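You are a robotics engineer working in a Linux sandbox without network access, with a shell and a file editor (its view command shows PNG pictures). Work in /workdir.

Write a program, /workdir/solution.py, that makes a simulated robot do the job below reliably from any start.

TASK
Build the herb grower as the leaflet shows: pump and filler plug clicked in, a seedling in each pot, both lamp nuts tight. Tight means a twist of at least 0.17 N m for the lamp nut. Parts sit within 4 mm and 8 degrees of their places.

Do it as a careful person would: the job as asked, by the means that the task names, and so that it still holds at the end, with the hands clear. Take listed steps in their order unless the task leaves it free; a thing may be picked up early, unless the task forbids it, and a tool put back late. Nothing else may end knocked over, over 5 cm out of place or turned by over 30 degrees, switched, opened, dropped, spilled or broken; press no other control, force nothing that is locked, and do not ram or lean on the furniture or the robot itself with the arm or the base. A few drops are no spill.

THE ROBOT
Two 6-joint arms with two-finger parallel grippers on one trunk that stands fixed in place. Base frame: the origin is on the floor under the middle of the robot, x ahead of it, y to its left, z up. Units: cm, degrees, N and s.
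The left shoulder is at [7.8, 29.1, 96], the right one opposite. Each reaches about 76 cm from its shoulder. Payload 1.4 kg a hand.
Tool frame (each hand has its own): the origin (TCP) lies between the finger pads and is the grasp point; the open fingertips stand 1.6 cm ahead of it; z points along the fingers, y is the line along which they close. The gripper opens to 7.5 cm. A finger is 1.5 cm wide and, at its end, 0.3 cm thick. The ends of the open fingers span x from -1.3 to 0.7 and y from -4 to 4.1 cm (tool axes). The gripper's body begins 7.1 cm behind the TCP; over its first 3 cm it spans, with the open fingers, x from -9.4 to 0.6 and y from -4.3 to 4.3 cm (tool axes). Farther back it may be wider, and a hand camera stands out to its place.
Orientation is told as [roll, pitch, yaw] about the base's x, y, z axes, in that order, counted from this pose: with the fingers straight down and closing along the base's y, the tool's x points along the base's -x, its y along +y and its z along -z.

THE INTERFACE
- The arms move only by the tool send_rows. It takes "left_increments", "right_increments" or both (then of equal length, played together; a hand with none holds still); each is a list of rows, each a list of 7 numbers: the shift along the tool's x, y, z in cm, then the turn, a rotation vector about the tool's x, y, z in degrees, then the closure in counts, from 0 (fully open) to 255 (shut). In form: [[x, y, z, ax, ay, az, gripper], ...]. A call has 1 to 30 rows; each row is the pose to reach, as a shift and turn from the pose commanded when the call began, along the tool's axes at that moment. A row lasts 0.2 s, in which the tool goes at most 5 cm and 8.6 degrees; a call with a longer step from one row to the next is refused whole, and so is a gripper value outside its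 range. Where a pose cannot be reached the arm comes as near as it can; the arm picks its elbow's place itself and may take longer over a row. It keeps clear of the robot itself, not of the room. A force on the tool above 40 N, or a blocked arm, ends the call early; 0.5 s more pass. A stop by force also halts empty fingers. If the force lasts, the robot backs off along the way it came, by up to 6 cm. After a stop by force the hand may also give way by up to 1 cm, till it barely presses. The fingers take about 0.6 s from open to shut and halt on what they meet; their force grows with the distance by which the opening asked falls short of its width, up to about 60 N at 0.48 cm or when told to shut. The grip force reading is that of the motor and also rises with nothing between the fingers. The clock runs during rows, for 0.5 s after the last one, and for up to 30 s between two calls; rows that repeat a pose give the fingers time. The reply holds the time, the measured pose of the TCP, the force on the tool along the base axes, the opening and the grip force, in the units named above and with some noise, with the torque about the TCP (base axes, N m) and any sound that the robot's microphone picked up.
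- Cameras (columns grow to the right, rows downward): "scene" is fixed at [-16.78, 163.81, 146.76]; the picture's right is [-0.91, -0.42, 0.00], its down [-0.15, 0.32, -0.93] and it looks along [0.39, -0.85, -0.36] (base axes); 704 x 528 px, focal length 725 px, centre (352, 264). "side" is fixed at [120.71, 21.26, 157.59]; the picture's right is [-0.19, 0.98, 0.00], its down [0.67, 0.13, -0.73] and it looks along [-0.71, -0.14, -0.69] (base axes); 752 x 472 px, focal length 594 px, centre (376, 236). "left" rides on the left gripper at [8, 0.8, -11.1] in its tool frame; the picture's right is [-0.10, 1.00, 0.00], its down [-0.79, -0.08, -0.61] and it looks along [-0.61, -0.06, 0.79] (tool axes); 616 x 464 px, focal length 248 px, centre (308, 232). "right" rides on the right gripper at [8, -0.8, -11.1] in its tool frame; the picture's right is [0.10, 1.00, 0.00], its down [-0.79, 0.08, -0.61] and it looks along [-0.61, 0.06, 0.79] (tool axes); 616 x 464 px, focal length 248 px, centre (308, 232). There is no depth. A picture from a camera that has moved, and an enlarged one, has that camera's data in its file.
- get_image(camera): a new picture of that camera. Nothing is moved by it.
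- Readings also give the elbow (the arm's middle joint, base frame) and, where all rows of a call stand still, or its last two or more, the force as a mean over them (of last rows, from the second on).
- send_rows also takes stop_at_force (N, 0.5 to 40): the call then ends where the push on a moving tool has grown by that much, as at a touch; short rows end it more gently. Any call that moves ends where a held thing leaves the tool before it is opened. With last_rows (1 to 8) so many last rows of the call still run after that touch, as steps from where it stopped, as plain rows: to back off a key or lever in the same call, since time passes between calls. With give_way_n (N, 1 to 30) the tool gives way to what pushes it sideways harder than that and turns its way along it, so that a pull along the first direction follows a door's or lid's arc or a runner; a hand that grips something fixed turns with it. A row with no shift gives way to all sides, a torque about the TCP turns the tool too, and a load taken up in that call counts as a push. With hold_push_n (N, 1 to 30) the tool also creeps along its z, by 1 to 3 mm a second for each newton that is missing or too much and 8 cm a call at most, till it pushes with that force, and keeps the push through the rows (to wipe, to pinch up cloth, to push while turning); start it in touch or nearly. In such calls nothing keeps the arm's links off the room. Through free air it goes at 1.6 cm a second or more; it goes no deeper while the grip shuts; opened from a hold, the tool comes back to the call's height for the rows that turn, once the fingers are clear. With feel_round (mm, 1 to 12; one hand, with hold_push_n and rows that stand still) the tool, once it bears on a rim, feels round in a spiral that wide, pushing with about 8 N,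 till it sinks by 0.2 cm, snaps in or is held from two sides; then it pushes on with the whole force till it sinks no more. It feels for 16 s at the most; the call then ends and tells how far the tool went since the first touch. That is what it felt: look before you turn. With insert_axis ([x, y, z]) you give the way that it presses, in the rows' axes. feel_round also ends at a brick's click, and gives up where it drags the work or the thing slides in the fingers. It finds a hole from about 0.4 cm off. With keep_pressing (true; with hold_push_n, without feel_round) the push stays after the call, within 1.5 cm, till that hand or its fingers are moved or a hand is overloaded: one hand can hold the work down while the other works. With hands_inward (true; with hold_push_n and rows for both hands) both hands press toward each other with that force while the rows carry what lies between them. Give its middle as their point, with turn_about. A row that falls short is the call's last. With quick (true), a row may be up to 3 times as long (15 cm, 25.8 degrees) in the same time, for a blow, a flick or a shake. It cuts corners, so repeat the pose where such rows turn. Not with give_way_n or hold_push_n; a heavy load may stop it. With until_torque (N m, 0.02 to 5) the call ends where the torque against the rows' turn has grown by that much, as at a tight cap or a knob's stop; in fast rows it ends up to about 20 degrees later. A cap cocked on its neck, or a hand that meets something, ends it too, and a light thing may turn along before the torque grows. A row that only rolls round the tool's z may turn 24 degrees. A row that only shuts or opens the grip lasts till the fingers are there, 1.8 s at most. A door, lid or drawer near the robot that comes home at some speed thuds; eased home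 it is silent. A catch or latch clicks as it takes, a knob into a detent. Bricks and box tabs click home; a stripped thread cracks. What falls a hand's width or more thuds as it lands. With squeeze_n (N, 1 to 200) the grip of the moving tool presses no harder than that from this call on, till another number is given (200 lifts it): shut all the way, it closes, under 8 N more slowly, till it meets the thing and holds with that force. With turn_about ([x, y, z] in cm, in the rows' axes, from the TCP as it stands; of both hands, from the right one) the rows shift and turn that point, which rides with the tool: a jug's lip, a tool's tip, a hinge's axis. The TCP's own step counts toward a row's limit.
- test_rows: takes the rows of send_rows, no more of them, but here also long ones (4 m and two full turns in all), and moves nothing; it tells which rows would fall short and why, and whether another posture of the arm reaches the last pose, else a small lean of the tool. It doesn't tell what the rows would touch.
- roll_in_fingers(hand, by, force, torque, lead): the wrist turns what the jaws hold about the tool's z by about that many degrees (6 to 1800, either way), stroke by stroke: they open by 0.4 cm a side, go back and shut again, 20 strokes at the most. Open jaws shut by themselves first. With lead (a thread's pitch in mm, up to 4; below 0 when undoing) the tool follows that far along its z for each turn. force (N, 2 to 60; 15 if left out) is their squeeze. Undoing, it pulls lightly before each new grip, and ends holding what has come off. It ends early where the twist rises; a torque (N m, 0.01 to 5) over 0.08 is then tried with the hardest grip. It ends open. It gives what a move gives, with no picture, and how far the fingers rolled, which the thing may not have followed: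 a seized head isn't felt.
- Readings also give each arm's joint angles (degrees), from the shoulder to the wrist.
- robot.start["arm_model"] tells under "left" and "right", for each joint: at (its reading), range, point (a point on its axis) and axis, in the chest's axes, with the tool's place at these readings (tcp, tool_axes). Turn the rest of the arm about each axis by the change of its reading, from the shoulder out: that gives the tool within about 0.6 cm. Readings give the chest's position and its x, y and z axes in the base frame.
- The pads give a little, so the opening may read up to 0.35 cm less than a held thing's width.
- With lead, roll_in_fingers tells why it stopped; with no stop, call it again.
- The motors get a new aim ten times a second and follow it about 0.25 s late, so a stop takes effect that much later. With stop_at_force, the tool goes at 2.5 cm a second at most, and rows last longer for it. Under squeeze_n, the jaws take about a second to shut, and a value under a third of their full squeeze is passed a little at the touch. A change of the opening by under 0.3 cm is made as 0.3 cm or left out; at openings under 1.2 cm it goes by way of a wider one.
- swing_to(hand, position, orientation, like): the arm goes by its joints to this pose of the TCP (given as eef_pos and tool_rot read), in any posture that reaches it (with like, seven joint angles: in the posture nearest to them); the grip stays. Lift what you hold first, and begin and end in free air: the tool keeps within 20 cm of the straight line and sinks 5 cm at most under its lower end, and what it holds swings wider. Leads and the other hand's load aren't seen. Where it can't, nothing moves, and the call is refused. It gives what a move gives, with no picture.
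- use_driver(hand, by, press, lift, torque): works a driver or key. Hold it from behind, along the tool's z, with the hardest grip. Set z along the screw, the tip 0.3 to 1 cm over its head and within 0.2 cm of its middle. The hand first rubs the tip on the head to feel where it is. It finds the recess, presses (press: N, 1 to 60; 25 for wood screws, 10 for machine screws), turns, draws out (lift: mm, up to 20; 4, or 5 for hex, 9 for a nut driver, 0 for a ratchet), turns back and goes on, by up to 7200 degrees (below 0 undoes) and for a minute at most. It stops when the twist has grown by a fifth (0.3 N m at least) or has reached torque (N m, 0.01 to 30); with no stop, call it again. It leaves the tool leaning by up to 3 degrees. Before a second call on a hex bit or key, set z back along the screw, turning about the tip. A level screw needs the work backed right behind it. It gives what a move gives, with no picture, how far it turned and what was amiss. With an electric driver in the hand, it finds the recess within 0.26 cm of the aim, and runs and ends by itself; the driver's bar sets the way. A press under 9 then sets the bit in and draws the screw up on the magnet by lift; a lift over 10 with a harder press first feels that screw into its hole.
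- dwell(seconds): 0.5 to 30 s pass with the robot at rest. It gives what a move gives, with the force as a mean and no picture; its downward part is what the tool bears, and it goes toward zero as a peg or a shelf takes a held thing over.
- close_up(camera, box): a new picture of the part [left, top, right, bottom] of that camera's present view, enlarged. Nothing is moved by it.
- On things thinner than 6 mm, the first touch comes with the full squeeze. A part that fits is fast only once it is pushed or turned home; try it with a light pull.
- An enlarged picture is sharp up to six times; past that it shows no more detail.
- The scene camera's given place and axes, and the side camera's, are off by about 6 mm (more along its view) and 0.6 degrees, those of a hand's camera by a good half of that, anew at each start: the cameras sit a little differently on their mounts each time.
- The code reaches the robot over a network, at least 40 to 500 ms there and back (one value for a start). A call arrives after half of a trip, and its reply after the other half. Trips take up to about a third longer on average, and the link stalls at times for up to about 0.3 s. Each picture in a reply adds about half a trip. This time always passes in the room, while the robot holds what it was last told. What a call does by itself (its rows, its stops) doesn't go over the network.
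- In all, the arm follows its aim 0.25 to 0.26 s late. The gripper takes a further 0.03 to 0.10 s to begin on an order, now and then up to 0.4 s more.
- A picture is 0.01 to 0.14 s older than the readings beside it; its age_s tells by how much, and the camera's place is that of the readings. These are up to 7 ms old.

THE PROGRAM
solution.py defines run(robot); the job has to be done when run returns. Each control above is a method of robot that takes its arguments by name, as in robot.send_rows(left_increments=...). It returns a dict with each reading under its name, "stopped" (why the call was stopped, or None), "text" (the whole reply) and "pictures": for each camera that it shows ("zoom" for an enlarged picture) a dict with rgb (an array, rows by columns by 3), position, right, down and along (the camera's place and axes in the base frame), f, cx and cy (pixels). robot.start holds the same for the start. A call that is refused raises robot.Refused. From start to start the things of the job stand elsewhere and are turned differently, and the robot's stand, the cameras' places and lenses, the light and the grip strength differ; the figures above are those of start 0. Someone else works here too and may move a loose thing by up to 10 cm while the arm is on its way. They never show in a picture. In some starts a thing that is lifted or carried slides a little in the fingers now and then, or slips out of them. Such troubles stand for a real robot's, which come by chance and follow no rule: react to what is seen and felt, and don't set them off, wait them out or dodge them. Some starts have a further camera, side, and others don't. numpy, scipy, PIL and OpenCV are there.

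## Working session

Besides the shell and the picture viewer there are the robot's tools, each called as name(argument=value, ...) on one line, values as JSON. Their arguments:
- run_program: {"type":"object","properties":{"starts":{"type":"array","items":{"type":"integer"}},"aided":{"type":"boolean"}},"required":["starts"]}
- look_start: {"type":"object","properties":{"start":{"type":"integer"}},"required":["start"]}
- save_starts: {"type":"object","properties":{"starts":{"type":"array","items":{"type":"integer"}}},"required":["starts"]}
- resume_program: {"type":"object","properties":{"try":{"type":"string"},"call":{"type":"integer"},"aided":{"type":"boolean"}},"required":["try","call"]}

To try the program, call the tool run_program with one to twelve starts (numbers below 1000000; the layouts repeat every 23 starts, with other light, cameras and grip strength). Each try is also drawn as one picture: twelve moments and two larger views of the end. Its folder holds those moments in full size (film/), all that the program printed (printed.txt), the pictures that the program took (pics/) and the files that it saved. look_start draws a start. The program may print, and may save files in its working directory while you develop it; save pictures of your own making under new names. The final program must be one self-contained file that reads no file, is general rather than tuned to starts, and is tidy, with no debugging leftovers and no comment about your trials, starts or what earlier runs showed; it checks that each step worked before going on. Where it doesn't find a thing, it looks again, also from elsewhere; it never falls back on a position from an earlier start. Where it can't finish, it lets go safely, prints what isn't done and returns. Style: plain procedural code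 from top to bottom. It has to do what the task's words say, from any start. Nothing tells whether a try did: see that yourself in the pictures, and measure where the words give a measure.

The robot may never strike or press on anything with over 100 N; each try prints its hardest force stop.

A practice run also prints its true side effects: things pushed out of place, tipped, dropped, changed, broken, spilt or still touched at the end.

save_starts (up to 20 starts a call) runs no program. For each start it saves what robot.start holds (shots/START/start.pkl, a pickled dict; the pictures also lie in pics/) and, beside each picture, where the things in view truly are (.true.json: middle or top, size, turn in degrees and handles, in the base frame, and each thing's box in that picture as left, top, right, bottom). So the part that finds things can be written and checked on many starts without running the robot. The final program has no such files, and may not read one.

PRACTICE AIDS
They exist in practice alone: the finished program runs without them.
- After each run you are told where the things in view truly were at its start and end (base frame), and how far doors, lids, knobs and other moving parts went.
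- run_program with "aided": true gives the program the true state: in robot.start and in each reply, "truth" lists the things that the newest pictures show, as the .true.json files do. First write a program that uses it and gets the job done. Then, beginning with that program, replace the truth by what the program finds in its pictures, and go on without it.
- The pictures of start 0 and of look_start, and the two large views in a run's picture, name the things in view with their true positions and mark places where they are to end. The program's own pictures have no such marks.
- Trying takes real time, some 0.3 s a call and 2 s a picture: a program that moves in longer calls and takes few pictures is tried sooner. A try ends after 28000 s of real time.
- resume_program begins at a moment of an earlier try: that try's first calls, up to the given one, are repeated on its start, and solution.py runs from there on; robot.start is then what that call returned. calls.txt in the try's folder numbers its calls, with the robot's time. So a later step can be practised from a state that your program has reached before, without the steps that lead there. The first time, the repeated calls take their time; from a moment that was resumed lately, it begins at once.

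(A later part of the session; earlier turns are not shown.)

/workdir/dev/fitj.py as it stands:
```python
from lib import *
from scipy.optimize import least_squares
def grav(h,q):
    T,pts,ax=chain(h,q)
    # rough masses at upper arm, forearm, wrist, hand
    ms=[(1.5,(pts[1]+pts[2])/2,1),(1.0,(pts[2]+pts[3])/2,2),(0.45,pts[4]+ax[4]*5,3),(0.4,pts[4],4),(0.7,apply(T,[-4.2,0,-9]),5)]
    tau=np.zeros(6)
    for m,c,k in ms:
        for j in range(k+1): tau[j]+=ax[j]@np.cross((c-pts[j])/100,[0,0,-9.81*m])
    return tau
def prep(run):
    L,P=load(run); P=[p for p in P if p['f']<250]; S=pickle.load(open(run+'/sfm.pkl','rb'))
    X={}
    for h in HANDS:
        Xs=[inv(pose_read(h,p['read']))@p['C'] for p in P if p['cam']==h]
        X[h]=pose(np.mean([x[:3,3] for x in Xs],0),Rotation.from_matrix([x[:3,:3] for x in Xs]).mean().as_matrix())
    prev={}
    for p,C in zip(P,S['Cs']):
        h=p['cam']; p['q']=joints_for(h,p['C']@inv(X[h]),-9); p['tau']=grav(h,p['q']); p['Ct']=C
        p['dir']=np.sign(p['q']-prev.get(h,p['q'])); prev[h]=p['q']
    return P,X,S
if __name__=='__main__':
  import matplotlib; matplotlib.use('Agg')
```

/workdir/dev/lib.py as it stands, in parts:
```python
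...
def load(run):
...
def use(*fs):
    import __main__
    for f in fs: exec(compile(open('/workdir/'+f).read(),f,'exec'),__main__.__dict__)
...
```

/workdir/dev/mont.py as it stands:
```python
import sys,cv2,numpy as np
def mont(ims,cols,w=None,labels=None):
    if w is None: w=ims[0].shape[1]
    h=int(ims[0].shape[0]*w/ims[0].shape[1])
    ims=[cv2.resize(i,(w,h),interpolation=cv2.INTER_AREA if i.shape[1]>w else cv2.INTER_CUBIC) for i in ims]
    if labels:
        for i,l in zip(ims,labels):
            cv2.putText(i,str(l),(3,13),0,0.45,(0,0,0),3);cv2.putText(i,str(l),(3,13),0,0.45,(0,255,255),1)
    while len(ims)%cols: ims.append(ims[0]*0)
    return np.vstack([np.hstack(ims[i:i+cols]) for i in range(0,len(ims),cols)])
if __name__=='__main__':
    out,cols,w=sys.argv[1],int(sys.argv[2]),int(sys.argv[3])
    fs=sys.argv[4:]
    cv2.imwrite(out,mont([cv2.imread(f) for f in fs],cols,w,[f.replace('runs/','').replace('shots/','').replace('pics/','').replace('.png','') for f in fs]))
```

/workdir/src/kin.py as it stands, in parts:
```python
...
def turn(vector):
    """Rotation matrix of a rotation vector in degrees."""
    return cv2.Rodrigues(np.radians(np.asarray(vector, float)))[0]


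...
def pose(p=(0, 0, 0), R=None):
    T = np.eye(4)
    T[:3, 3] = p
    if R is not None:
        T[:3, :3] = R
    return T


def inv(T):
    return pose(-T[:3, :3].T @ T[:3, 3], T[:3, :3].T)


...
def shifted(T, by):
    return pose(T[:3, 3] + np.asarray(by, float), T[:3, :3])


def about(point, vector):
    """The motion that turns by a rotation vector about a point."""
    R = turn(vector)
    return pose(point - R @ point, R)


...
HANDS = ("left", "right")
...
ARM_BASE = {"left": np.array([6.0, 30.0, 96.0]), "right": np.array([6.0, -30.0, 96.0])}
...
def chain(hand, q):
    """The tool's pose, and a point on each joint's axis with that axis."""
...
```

```bash
cd /workdir && cat > tmp/t.py <<'E'
import sys; sys.path.insert(0,'dev')
from fitj import *
for s in range(4):
    P,X,S=prep(f'runs/007_start{s}'); Cs=pickle.load(open(f'runs/007_start{s}/free.pkl','rb'))
    for h in HANDS:
      Q=[(p,C) for p,C in zip(P,Cs) if p['cam']==h]
      for mode in ((0,0,0),(1,0,0),(0,1,0),(0,0,1),(1,1,1)):
        def res(y):
            o=[]
            for p,C in Q:
                q0=p['q']+y[6:12]*p['tau']+y[12:18]*p['dir']+y[24:30]*np.tanh(p['tau']/.1)
                T=chain(h,q0+y[:6])[0]
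                if mode[1]: T[:3,3]+=y[33]*(chain(h,q0)[0][:3,3]-T[:3,3])
                T=shifted(about(ARM_BASE[h],y[34:37]*mode[2])@T,y[30:33]*mode[0])
                D=inv(C@inv(X[h]))@T@X[h]@pose(y[18:21],turn(y[21:24]))@inv(X[h])
                o.append(np.r_[D[:3,3]/0.05,cv2.Rodrigues(D[:3,:3])[0].ravel()*57.3/0.1])
            return np.r_[np.ravel(o),y/np.array([5]*6+[.1]*3+[.5]*3+[.1]*6+[.3]*6+[.001]*4+[.3,.001]+[2]*7)]
        r=least_squares(res,np.zeros(37)); y=r.x
        E=r.fun[:-37].reshape(-1,6)*([.05]*3+[.1]*3)
        print(s,h,mode,'rms',E.std(0),y[30:])
        if mode==(1,0,0): print('      off',y[:6],'sag',y[6:12],'dir',y[12:18],'sg',y[28].round(2),'mount',y[18:24])
E
python3 tmp/t.py
```

```text
0 left (0, 0, 0) rms [0.09 0.13 0.07 0.23 0.14 0.16] [0. 0. 0. 0. 0. 0. 0.]
0 left (1, 0, 0) rms [0.05 0.05 0.05 0.21 0.09 0.12] [ 0.56  0.28 -0.36  0.    0.    0.    0.  ]
      off [ 0.   -0.64  0.51  1.15 -0.29  2.49] sag [-0.    0.03 -0.04  0.29 -0.39 -0.04] dir [-0.05 -0.04 -0.02  0.   -0.01 -0.08] sg 0.1 mount [ 0.29 -0.   -0.    0.06 -0.06 -0.14]
0 left (0, 1, 0) rms [0.09 0.13 0.08 0.23 0.14 0.15] [-0.   0.   0.   0.4  0.   0.   0. ]
0 left (0, 0, 1) rms [0.08 0.13 0.06 0.11 0.11 0.11] [ 0.    0.   -0.    0.    0.01 -1.2   0.04]
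0 left (1, 1, 1) rms [0.04 0.05 0.03 0.05 0.04 0.09] [ 0.53  0.28 -0.3   0.05  0.08 -1.09 -0.76]
0 right (0, 0, 0) rms [0.08 0.1  0.09 0.1  0.12 0.18] [0. 0. 0. 0. 0. 0. 0.]
0 right (1, 0, 0) rms [0.07 0.07 0.06 0.1  0.1  0.15] [ 0.29  0.35 -0.09  0.    0.    0.    0.  ]
      off [ 0.65 -0.35 -1.49  0.73 -2.4   2.59] sag [-0.    0.04  0.29  0.33 -0.14  0.05] dir [-0.04 -0.03  0.01  0.01 -0.07 -0.11] sg 0.11 mount [-0.02 -0.2   0.03  0.07  0.02  0.01]
0 right (0, 1, 0) rms [0.07 0.09 0.1  0.1  0.13 0.18] [-0.    0.    0.    0.35  0.    0.    0.  ]
0 right (0, 0, 1) rms [0.06 0.1  0.05 0.09 0.1  0.11] [ 0.    0.    0.   -0.   -0.09 -0.9   0.11]
0 right (1, 1, 1) rms [0.04 0.07 0.04 0.06 0.08 0.1 ] [ 0.3   0.25 -0.02 -0.03 -0.1  -0.8   0.4 ]
1 left (0, 0, 0) rms [0.07 0.08 0.05 0.19 0.1  0.13] [0. 0. 0. 0. 0. 0. 0.]
1 left (1, 0, 0) rms [0.05 0.06 0.04 0.18 0.09 0.13] [ 0.06  0.2  -0.5   0.    0.    0.    0.  ]
      off [ 0.22 -0.82 -0.23  0.63 -0.6   2.01] sag [-0.    0.04  0.02  0.17 -0.55 -0.05] dir [-0.07 -0.04 -0.03 -0.04 -0.03 -0.07] sg 0.13 mount [ 0.01 -0.19 -0.05  0.19  0.06  0.03]
1 left (0, 1, 0) rms [0.07 0.08 0.05 0.19 0.1  0.13] [-0.    0.    0.   -0.57  0.    0.    0.  ]
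1 left (0, 0, 1) rms [0.07 0.07 0.05 0.06 0.05 0.08] [-0.   -0.   -0.   -0.   -0.01 -1.01  0.07]
1 left (1, 1, 1) rms [0.05 0.06 0.03 0.05 0.03 0.08] [ 0.04  0.24 -0.42 -0.1   0.01 -1.    1.13]
1 right (0, 0, 0) rms [0.14 0.21 0.15 0.2  0.29 0.26] [0. 0. 0. 0. 0. 0. 0.]
1 right (1, 0, 0) rms [0.08 0.07 0.07 0.2  0.11 0.16] [ 1.18  0.24 -0.92  0.    0.    0.    0.  ]
      off [ 0.4  -0.78 -1.07  4.06 -1.77  0.29] sag [-0.    0.07  0.03  0.48 -0.49 -0.05] dir [-0.08  0.03  0.06 -0.   -0.06 -0.11] sg -0.07 mount [ 0.28  0.15 -0.3   0.02 -0.19 -0.22]
1 right (0, 1, 0) rms [0.13 0.18 0.15 0.2  0.24 0.23] [0.   0.   0.   0.51 0.   0.   0.  ]
1 right (0, 0, 1) rms [0.13 0.22 0.11 0.2  0.24 0.19] [-0.   -0.    0.    0.    0.19 -1.4   0.01]
1 right (1, 1, 1) rms [0.06 0.07 0.05 0.06 0.05 0.08] [ 1.24  0.19 -0.6  -0.1   0.15 -1.31  0.77]
2 left (0, 0, 0) rms [0.04 0.06 0.04 0.18 0.09 0.11] [0. 0. 0. 0. 0. 0. 0.]
2 left (1, 0, 0) rms [0.03 0.05 0.03 0.18 0.08 0.12] [-0.    0.05 -0.46  0.    0.    0.    0.  ]
      off [ 0.01 -0.79 -0.2   0.48  0.04  0.38] sag [-0.    0.05  0.    0.21 -0.57 -0.02] dir [-0.09 -0.05 -0.03 -0.02 -0.   -0.04] sg 0.14 mount [ 0.08  0.03 -0.   -0.19  0.02 -0.  ]
2 left (0, 1, 0) rms [0.04 0.06 0.04 0.18 0.09 0.11] [0.   0.   0.   0.37 0.   0.   0.  ]
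2 left (0, 0, 1) rms [0.04 0.06 0.03 0.05 0.03 0.06] [ 0.   -0.    0.   -0.   -0.01 -1.    0.02]
2 left (1, 1, 1) rms [0.03 0.05 0.02 0.04 0.02 0.06] [-0.03  0.05 -0.39 -0.16  0.02 -1.   -0.53]
2 right (0, 0, 0) rms [0.12 0.15 0.08 0.23 0.13 0.12] [0. 0. 0. 0. 0. 0. 0.]
2 right (1, 0, 0) rms [0.08 0.07 0.09 0.17 0.1  0.14] [-0.49 -0.2  -0.2   0.    0.    0.    0.  ]
      off [-0.4  -0.6  -1.22 -1.11  0.75 -2.91] sag [ 0.    0.06  0.19  0.45 -0.32 -0.05] dir [-0.06  0.04  0.05  0.02 -0.02 -0.11] sg 0.01 mount [ 0.31  0.03 -0.54 -0.31  0.14  0.04]
2 right (0, 1, 0) rms [0.09 0.12 0.1  0.18 0.1  0.13] [-0.    0.    0.    0.51  0.    0.    0.  ]
2 right (0, 0, 1) rms [0.1  0.14 0.05 0.12 0.11 0.09] [-0.    0.    0.   -0.   -0.15 -0.95 -0.05]
2 right (1, 1, 1) rms [0.04 0.06 0.03 0.04 0.03 0.06] [-0.52 -0.33  0.02 -0.08 -0.13 -1.02 -0.76]
3 left (0, 0, 0) rms [0.08 0.08 0.06 0.2  0.17 0.18] [0. 0. 0. 0. 0. 0. 0.]
3 left (1, 0, 0) rms [0.06 0.07 0.06 0.21 0.14 0.17] [ 0.3   0.2  -0.35  0.    0.    0.    0.  ]
      off [ 0.78 -0.66 -0.83  1.18 -2.92 -2.97] sag [-0.    0.04  0.14  0.15 -0.28 -0.1 ] dir [-0.08 -0.01  0.01 -0.06 -0.06 -0.1 ] sg 0.03 mount [ 0.09 -0.25 -0.26 -0.4   0.15  0.1 ]
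3 left (0, 1, 0) rms [0.08 0.08 0.06 0.2  0.16 0.18] [-0.    0.    0.   -0.18  0.    0.    0.  ]
3 left (0, 0, 1) rms [0.06 0.06 0.05 0.1  0.12 0.08] [-0.    0.   -0.   -0.    0.09 -1.48  0.05]
3 left (1, 1, 1) rms [0.05 0.05 0.04 0.07 0.08 0.08] [ 0.2   0.28 -0.26  0.07  0.12 -1.53  1.05]
3 right (0, 0, 0) rms [0.27 0.33 0.2  0.27 0.42 0.22] [0. 0. 0. 0. 0. 0. 0.]
3 right (1, 0, 0) rms [0.21 0.22 0.11 0.18 0.21 0.17] [ 1.63  0.26 -2.41  0.    0.    0.    0.  ]
      off [-0.17 -0.78 -1.86  9.51 -0.42  1.08] sag [ 0.    0.09 -0.45  0.79 -0.61 -0.13] dir [-0.09 -0.06 -0.07 -0.04 -0.04 -0.13] sg 0.16 mount [-0.25  0.05 -0.25 -0.4   0.15  0.18]
3 right (0, 1, 0) rms [0.28 0.33 0.19 0.24 0.37 0.21] [-0.    0.    0.    0.16  0.    0.    0.  ]
3 right (0, 0, 1) rms [0.27 0.33 0.19 0.27 0.4  0.2 ] [-0.   -0.   -0.    0.    0.03 -0.99 -0.04]
3 right (1, 1, 1) rms [0.2  0.21 0.12 0.14 0.19 0.16] [ 1.79  0.15 -1.8  -0.13  0.1  -0.71 -2.61]
```

```bash
cd /workdir
rm -f tmp/g.png; cat > tmp/t.py <<'E'
import sys; sys.path.insert(0,'dev')
from lib import *
for s in range(4):
    col=pickle.load(open(f'runs/007_start{s}/gt.pkl','rb'))['col']
    for h in HANDS:
        im=np.vstack([c[1] for c in col if c[0]==h]); k=np.concatenate([c[2] for c in col if c[0]==h])
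        o=[]
        for i,n in enumerate('bg blk brn grn blu wht met'.split()):
            x=im[k==i]
            if len(x)<20: continue
            x=x[np.argsort(x.sum(1))]; m=len(x)
            o.append(n+' '+'/'.join('%d,%d,%d'%tuple(np.median(x[int(a*m):int(b*m)+1],0)) for a,b in((.03,.15),(.7,.9))))
        print(s,h[0],'  '.join(o))
fs=[f'shots/{s}/pics/000_{h}.png' for s in list(range(4,22)) for h in HANDS]
cv2.imwrite('tmp/g.png',mont([cv2.imread(f)[90:370] for f in fs],6,260))
E
python3 tmp/t.py
```

```text
0 l bg 127,114,77/194,176,133  blk 0,0,0/23,20,11  brn 35,19,2/57,36,13  grn 51,116,61/92,162,100  blu 31,71,126/85,130,200  wht 135,136,127/216,219,209  met 91,82,60/110,106,90
0 r bg 103,89,55/171,148,105  blk 0,1,1/19,16,9  brn 37,20,3/63,44,23  grn 23,77,27/93,150,99  wht 129,126,114/204,203,190  met 90,82,60/126,124,118
1 l bg 125,109,76/171,153,118  blk 0,0,0/21,16,8  brn 36,19,2/54,33,11  grn 43,99,53/76,137,85  blu 24,71,129/45,104,181  wht 121,120,114/204,204,199  met 96,85,62/116,110,94
1 r bg 105,91,58/175,154,114  blk 1,2,2/25,22,17  brn 37,20,3/59,41,22  grn 21,77,28/87,147,95  wht 129,129,120/211,212,204  met 92,84,63/123,122,117
2 l bg 126,115,80/184,171,130  blk 0,1,1/20,19,15  brn 37,20,3/53,33,12  grn 52,119,66/95,166,106  blu 47,109,182/72,128,212  wht 128,132,123/209,216,206  met 96,89,68/119,118,107
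2 r bg 110,98,66/174,156,117  blk 1,1,2/20,19,17  brn 36,20,2/59,42,24  grn 20,75,30/87,146,100  blu 11,52,96/64,116,192  wht 125,127,121/204,209,204  met 101,97,80/143,148,147
3 l bg 189,162,113/255,228,168  blk 0,2,2/37,32,18  brn 54,30,4/79,46,16  grn 70,153,80/133,220,136  wht 193,185,166/255,255,255  met 131,114,86/177,161,135
3 r bg 117,105,71/194,172,130  blk 0,1,1/24,21,14  brn 42,24,4/67,49,30  grn 19,85,34/104,168,117  wht 144,146,140/226,232,228  met 108,99,74/146,147,145
```

View /workdir/tmp/g.png

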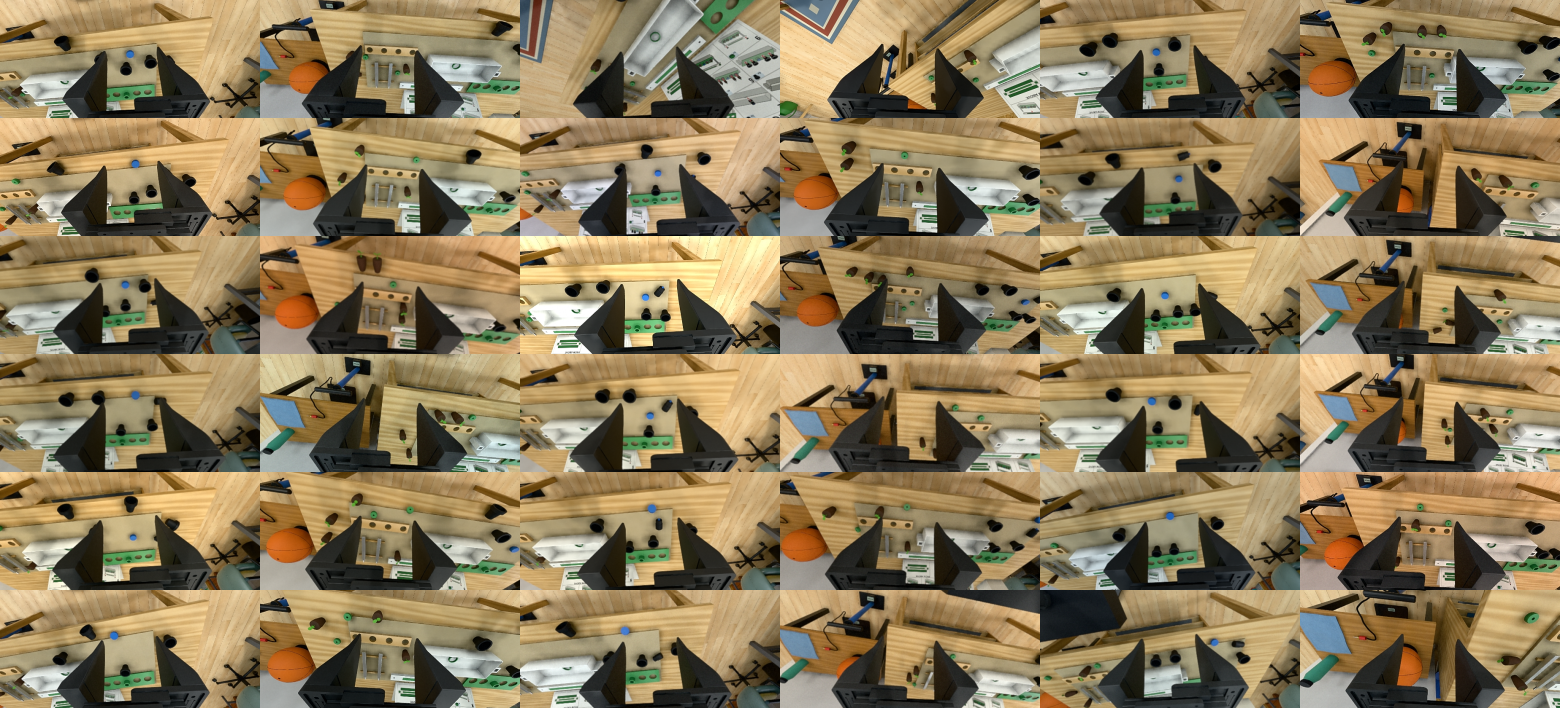

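```bash
cd /workdir; ls; wc -l src/* dev/*; cat src/kin.py src/geo.py src/hand.py
```

```text
dev
pics
runs
shots
solution.py
src
start0
tmp
  123 src/fit.py
  117 src/geo.py
   42 src/hand.py
  138 src/kin.py
   25 dev/dims.py
   31 dev/dims2.py
   12 dev/e1.py
   22 dev/e2.py
   22 dev/e3.py
   57 dev/expbase.py
   23 dev/fitj.py
   13 dev/free.py
   35 dev/gt.py
   46 dev/lib.py
   14 dev/mont.py
   43 dev/pba.py
   43 dev/pba2.py
   54 dev/pba3.py
   81 dev/sfm.py
   27 dev/shapes0.py
   12 dev/survey.py
   14 dev/truths.py
  994 total
import math
import cv2
import numpy as np
from scipy import ndimage, sparse
from scipy.sparse.csgraph import connected_components
from scipy.spatial import ConvexHull
from scipy.spatial.transform import Rotation

# ---------------------------------------------------------------- poses

UP = np.array([0.0, 0.0, 1.0])


def unit(v):
    v = np.asarray(v, float)
    return v / (np.linalg.norm(v, axis=-1, keepdims=True) + 1e-12)


def turn(vector):
    """Rotation matrix of a rotation vector in degrees."""
    return cv2.Rodrigues(np.radians(np.asarray(vector, float)))[0]


def turn_of(R):
    """Rotation vector, in degrees, of a rotation matrix."""
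    return Rotation.from_matrix(R[:3, :3]).as_rotvec(degrees=True)


def pose(p=(0, 0, 0), R=None):
    T = np.eye(4)
    T[:3, 3] = p
    if R is not None:
        T[:3, :3] = R
    return T


def inv(T):
    return pose(-T[:3, :3].T @ T[:3, 3], T[:3, :3].T)


def apply(T, points):
    return np.asarray(points, float) @ T[:3, :3].T + T[:3, 3]


def shifted(T, by):
    return pose(T[:3, 3] + np.asarray(by, float), T[:3, :3])


def about(point, vector):
    """The motion that turns by a rotation vector about a point."""
    R = turn(vector)
    return pose(point - R @ point, R)


def between(A, B, s):
    return pose(A[:3, 3] * (1 - s) + B[:3, 3] * s, A[:3, :3] @ turn(s * turn_of(A[:3, :3].T @ B[:3, :3])))


def gap(A, B):
    """Distance and angle from one pose to another."""
    cosine = (np.sum(A[:3, :3] * B[:3, :3]) - 1) / 2
    return float(np.linalg.norm(A[:3, 3] - B[:3, 3])), math.degrees(math.acos(max(-1.0, min(1.0, cosine))))


def angle(a, b):
    return math.degrees(math.acos(max(-1.0, min(1.0, float(unit(a) @ unit(b))))))


# ---------------------------------------------------------------- the arms

HANDS = ("left", "right")
SIDE = {"left": 1.0, "right": -1.0}
ARM_BASE = {"left": np.array([6.0, 30.0, 96.0]), "right": np.array([6.0, -30.0, 96.0])}
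SHOULDER_OUT, UPPER_ARM, FOREARM, ELBOW_ZERO, WRIST, HAND, CRANK = 2.0, 26.4, 25.224, 13.76, 7.4, 16.63, 4.4
JOINT_LOW = np.array([-140.0, -88.0, 18.0, -88.0, -88.0, -118.0])
JOINT_HIGH = np.array([140.0, 118.0, 175.0, 88.0, 88.0, 118.0])
FINGERS_DOWN = np.diag([-1.0, 1.0, -1.0])


def tool_turn(heading, tilt=0.0, lean=0.0):
    """Fingers down, then leant about the heading, tilted toward it, with the camera on the side away from it."""
    return turn([0, 0, heading]) @ turn([lean, 0, 0]) @ turn([0, -tilt, 0]) @ FINGERS_DOWN


def joints_read(hand, reply):
    q = reply[hand + "_joint angles"]
    s = SIDE[hand]
    return np.array([-s * q[0], q[1], q[3], q[4], s * (q[5] - 90), s * q[6]])


def pose_read(hand, reply):
    R = Rotation.from_euler("xyz", reply[hand + "_tool_rot"], degrees=True).as_matrix() @ FINGERS_DOWN
    return pose(reply[hand + "_eef_pos"], R)


def chain(hand, q):
    """The tool's pose, and a point on each joint's axis with that axis."""
    a = np.radians(q)
    out = np.array([math.cos(a[0]), math.sin(a[0]), 0.0])
    across = np.array([-out[1], out[0], 0.0])
    slopes = (a[1], a[1] + a[2] - math.radians(ELBOW_ZERO), a[1] + a[2] + a[3])
    upper, fore, link = [out * math.sin(s) + UP * math.cos(s) for s in slopes]
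    shoulder = ARM_BASE[hand] + SHOULDER_OUT * out
    elbow = shoulder + UPPER_ARM * upper
    wrist = elbow + FOREARM * fore
    knuckle = wrist + WRIST * link
    ahead = -out * math.cos(slopes[2]) + UP * math.sin(slopes[2])
    z = link * math.cos(a[4]) + across * math.sin(a[4])
    side = across * math.cos(a[4]) - link * math.sin(a[4])
    x = -ahead * math.cos(a[5]) - side * math.sin(a[5])
    y = side * math.cos(a[5]) - ahead * math.sin(a[5])
    T = pose(knuckle + HAND * z + CRANK * x, np.array([x, y, z]).T)
    return T, np.array([ARM_BASE[hand], shoulder, elbow, wrist, knuckle, knuckle]), np.array([UP, across, across, across, ahead, -z])


def joints_for(hand, T, margin=0.0):
    """Joint angles that give a tool pose, or None where it is out of reach or range."""
    x, z = T[:3, 0], T[:3, 2]
    k = T[:3, 3] - HAND * z - CRANK * x - ARM_BASE[hand]
    azimuth = math.atan2(k[1], k[0])
    c, s = math.cos(azimuth), math.sin(azimuth)
    slope = math.atan2(z[0] * c + z[1] * s, z[2]) % (2 * math.pi)
    swing = math.asin(max(-1.0, min(1.0, z[1] * c - z[0] * s)))
    r = math.hypot(k[0], k[1]) - SHOULDER_OUT - WRIST * math.sin(slope)
    h = k[2] - WRIST * math.cos(slope)
    cosine = (r * r + h * h - UPPER_ARM ** 2 - FOREARM ** 2) / (2 * UPPER_ARM * FOREARM)
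    if abs(cosine) > 1:
        return None
    bend = math.acos(cosine)
    lift = math.atan2(r, h) - math.atan2(FOREARM * math.sin(bend), UPPER_ARM + FOREARM * math.cos(bend))
    x_out, x_across = x[0] * c + x[1] * s, x[1] * c - x[0] * s
    x_ahead = -x_out * math.cos(slope) + x[2] * math.sin(slope)
    x_side = x_across * math.cos(swing) - (x_out * math.sin(slope) + x[2] * math.cos(slope)) * math.sin(swing)
    elbow = bend + math.radians(ELBOW_ZERO)
    q = np.degrees([azimuth, lift, elbow, slope - lift - elbow, swing, math.atan2(-x_side, -x_ahead)])
    if np.any(q < JOINT_LOW + margin) or np.any(q > JOINT_HIGH - margin):
        return None
    return q


# ---------------------------------------------------------------- shapes made of convex solids

OTHER, BLACK, BROWN, GREEN, BLUE, WHITE, METAL, WOOD, CARD = range(9)


def solid(points, colour=OTHER, holes=(), outlined=True):
    """The convex hull of points, less its holes: bounding planes, and edges with the normals on both sides."""
    points = np.asarray(points, float)
    hull = ConvexHull(points)
    edges = []
    for i, others in enumerate(hull.neighbors):
        for corner, j in enumerate(others):
            if i < j and hull.equations[i, :3] @ hull.equations[j, :3] < 0.99999:
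                a, b = points[np.delete(hull.simplices[i], corner)]
                edges.append([a, b, hull.equations[i, :3], hull.equations[j, :3]])
    planes = np.unique(np.round(hull.equations, 6) + 0.0, axis=0)
    frame = np.array(edges)
    for hole in holes:
        for a, b, _, _ in hole["edges"]:
            depth = planes[:, :3] @ ((a + b) / 2) + planes[:, 3]
            if depth.max() > -1e-3:
                edges.append([a, b, planes[depth.argmax(), :3], np.zeros(3)])
    middle = (points.min(0) + points.max(0)) / 2
    return dict(points=points, normals=planes[:, :3], offsets=planes[:, 3], frame=frame, colour=colour, holes=holes,
                edges=np.array(edges)[:len(edges) * outlined], middle=middle,
                radius=np.linalg.norm(points - middle, axis=1).max())


def block(half_x, half_y, low, high, x=0.0, y=0.0, bevel=0.0):
    return [(x + i * (half_x - u), y + j * (half_y - bevel + u), z)
            for i in (-1, 1) for j in (-1, 1) for u in {0.0, bevel} for z in (low, high)]


def lathe(*rings, x=0.0):
    """Points on rings, each given as (radius, height), round an upright axis."""
    around = np.arange(20) * math.pi / 10
    return [(x + 1.008 * r * math.cos(a), 1.008 * r * math.sin(a), z) for r, z in rings for a in around]


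def along_edges(a, b, spacing):
    """Evenly spread points on the segments from a to b, and the segment that each lies on."""
    ends = np.cumsum(np.linalg.norm(b - a, axis=1) / spacing)
    starts = np.r_[0, ends[:-1]]
    marks = np.arange(0.5, ends[-1])
    which = np.searchsorted(ends, marks)
    share = (marks - starts[which]) / (ends - starts)[which]
    return a[which] + (b - a)[which] * share[:, None], which


def shape(*solids):
    points = np.vstack([s["points"] for s in solids])
    middle = (points.min(0) + points.max(0)) / 2
    return dict(solids=solids, points=points, edges=np.vstack([s["edges"] for s in solids]), middle=middle,
                radius=np.linalg.norm(points - middle, axis=1).max())


def ray_span(part, origin, rays, grow=0.0):
    """Where rays enter and leave a convex solid."""
    slope = rays @ part["normals"].T
    slope[slope == 0] = 1e-9
    t = (grow - part["normals"] @ origin - part["offsets"]) / slope
    return np.where(slope < 0, t, -np.inf).max(1), np.where(slope > 0, t, np.inf).min(1)


def rays_near(part, origin, rays):
    to = part["middle"] - origin
    room = to @ to - part["radius"] ** 2
    return np.arange(len(rays)) if room < 0 else np.flatnonzero(rays @ to > math.sqrt(room))


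def cast(origin, rays, bodies):
    """For unit rays from one point: the distance to the first body met, that body's index and its colour there."""
    depth, who, colour = np.full(len(rays), 1e3), np.full(len(rays), -1), np.zeros(len(rays), int)
    for index, body in enumerate(bodies):
        R = body["T"][:3, :3]
        eye, local = (origin - body["T"][:3, 3]) @ R, rays @ R
        near = rays_near(body["shape"], eye, local)
        for part in body["shape"]["solids"] if len(near) else ():
            k = near[rays_near(part, eye, local[near])]
            if not len(k):
                continue
            enter, leave = ray_span(part, eye, local[k])
            for hole in part["holes"]:
                first, last = ray_span(hole, eye, local[k], 0.002)
                enter = np.where((first <= enter) & (enter < last), last, enter)
            hit = (enter < leave) & (enter > 0) & (enter < depth[k])
            depth[k[hit]], who[k[hit]], colour[k[hit]] = enter[hit], index, part["colour"]
    return depth, who, colour


def clearances(points, bodies, most=3.0):
    """Each point's distance to the nearest body, negative inside one, told up to `most`."""
    room = np.full(len(points), float(most))
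    middle = (points.min(0) + points.max(0)) / 2
    spread = np.linalg.norm(points.max(0) - middle)
    for body in bodies:
        if np.linalg.norm(apply(body["T"], body["shape"]["middle"]) - middle) > spread + body["shape"]["radius"] + most:
            continue
        local = (points - body["T"][:3, 3]) @ body["T"][:3, :3]
        for part in body["shape"]["solids"]:
            k = np.flatnonzero(((local - part["middle"]) ** 2).sum(1) < (part["radius"] + most) ** 2)
            if len(k):
                outside = (local[k] @ part["normals"].T + part["offsets"]).max(1)
                for hole in part["holes"]:
                    outside = np.maximum(outside, -(local[k] @ hole["walls"][:, :3].T + hole["walls"][:, 3]).max(1))
                room[k] = np.minimum(room[k], outside)
    return room


def hollow(points, floor=False):
    """An upright hole, open at the top and, unless it has a floor, at the bottom."""
    hole = solid(points)
    planes = np.c_[hole["normals"], hole["offsets"]]
    hole["walls"] = planes[(planes[:, 2] < 0.9) & ((planes[:, 2] > -0.9) | floor)]
    return hole


# ---------------------------------------------------------------- the shape of an arm

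def finger(side):
    """One finger, from cross-sections given as (z, x from, x to, thickness); its pad lies in y = 0."""
    def through(*sections):
        return solid([(x, side * y, z) for z, x0, x1, thick in sections for x in (x0, x1) for y in (0, thick)], BLACK)
    return shape(through((1.55, -0.7, 0.4, 0.25), (0.8, -1.25, 0.7, 0.35), (-1.3, -2.65, 0.75, 0.65)),
                 through((-1.3, -2.65, 0.75, 0.65), (-5.1, -5.8, 0.9, 2.2)),
                 through((-4.0, -5.0, 0.8, 1.7), (-5.2, -9.9, 0.9, 2.2), (-7.0, -9.9, 0.9, 2.2)))


def palm(side):
    lens = pose([8.0, 0.76 * side, -11.1], turn([0, 0, 5.6 * side]) @ turn([0, -37.7, 0]))
    return shape(solid(block(5.15, 4.3, -8.3, -6.3, x=-4.3), BLACK),
                 solid(block(1.2, 1.6, -10.5, -8.3, x=-8.3), BLACK),
                 solid(block(3.0, 3.0, -19.8, -8.3, x=-4.4, bevel=1.75), BLACK),
                 solid(block(4.7, 0.6, -12.6, -11.5, x=3.3, y=0.5 * side), BLACK),
                 solid(apply(lens, block(1.2, 1.2, -2.7, -0.2)), BLACK))


FINGERS = {side: finger(side) for side in (-1, 1)}
PALMS = {hand: palm(SIDE[hand]) for hand in HANDS}
WRIST_SHAPE = shape(solid(block(3.3, 3.6, -3.3, 4.4), BLACK), solid(block(3.5, 3.0, 3.0, 10.5, x=-6.8), BLACK))
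FOREARM_SHAPE = shape(solid(block(3.5, 3.3, -4.0, 2.0, x=-2.5) + block(3.0, 3.3, 23.0, 25.0), WHITE))
UPPER_ARM_SHAPE = shape(solid(block(3.8, 4.2, -4.0, 30.0), WHITE))


def hand_bodies(hand, T, width):
    return [dict(kind="hand", shape=PALMS[hand], T=T)] + \
           [dict(kind="hand", shape=FINGERS[side], T=T @ pose([0, side * width / 2, 0])) for side in (-1, 1)]


def arm_bodies(hand, q, width):
    T, places, axes = chain(hand, q)
    bodies = hand_bodies(hand, T, width)
    for i, link in enumerate((UPPER_ARM_SHAPE, FOREARM_SHAPE, WRIST_SHAPE)):
        z = unit(places[i + 2] - places[i + 1])
        x = np.array([axes[1, 1] * z[2], -axes[1, 0] * z[2], axes[1, 0] * z[1] - axes[1, 1] * z[0]])
        bodies.append(dict(kind="arm", shape=link, T=pose(places[i + 1], np.array([x, axes[1], z]).T)))
    return bodies
```

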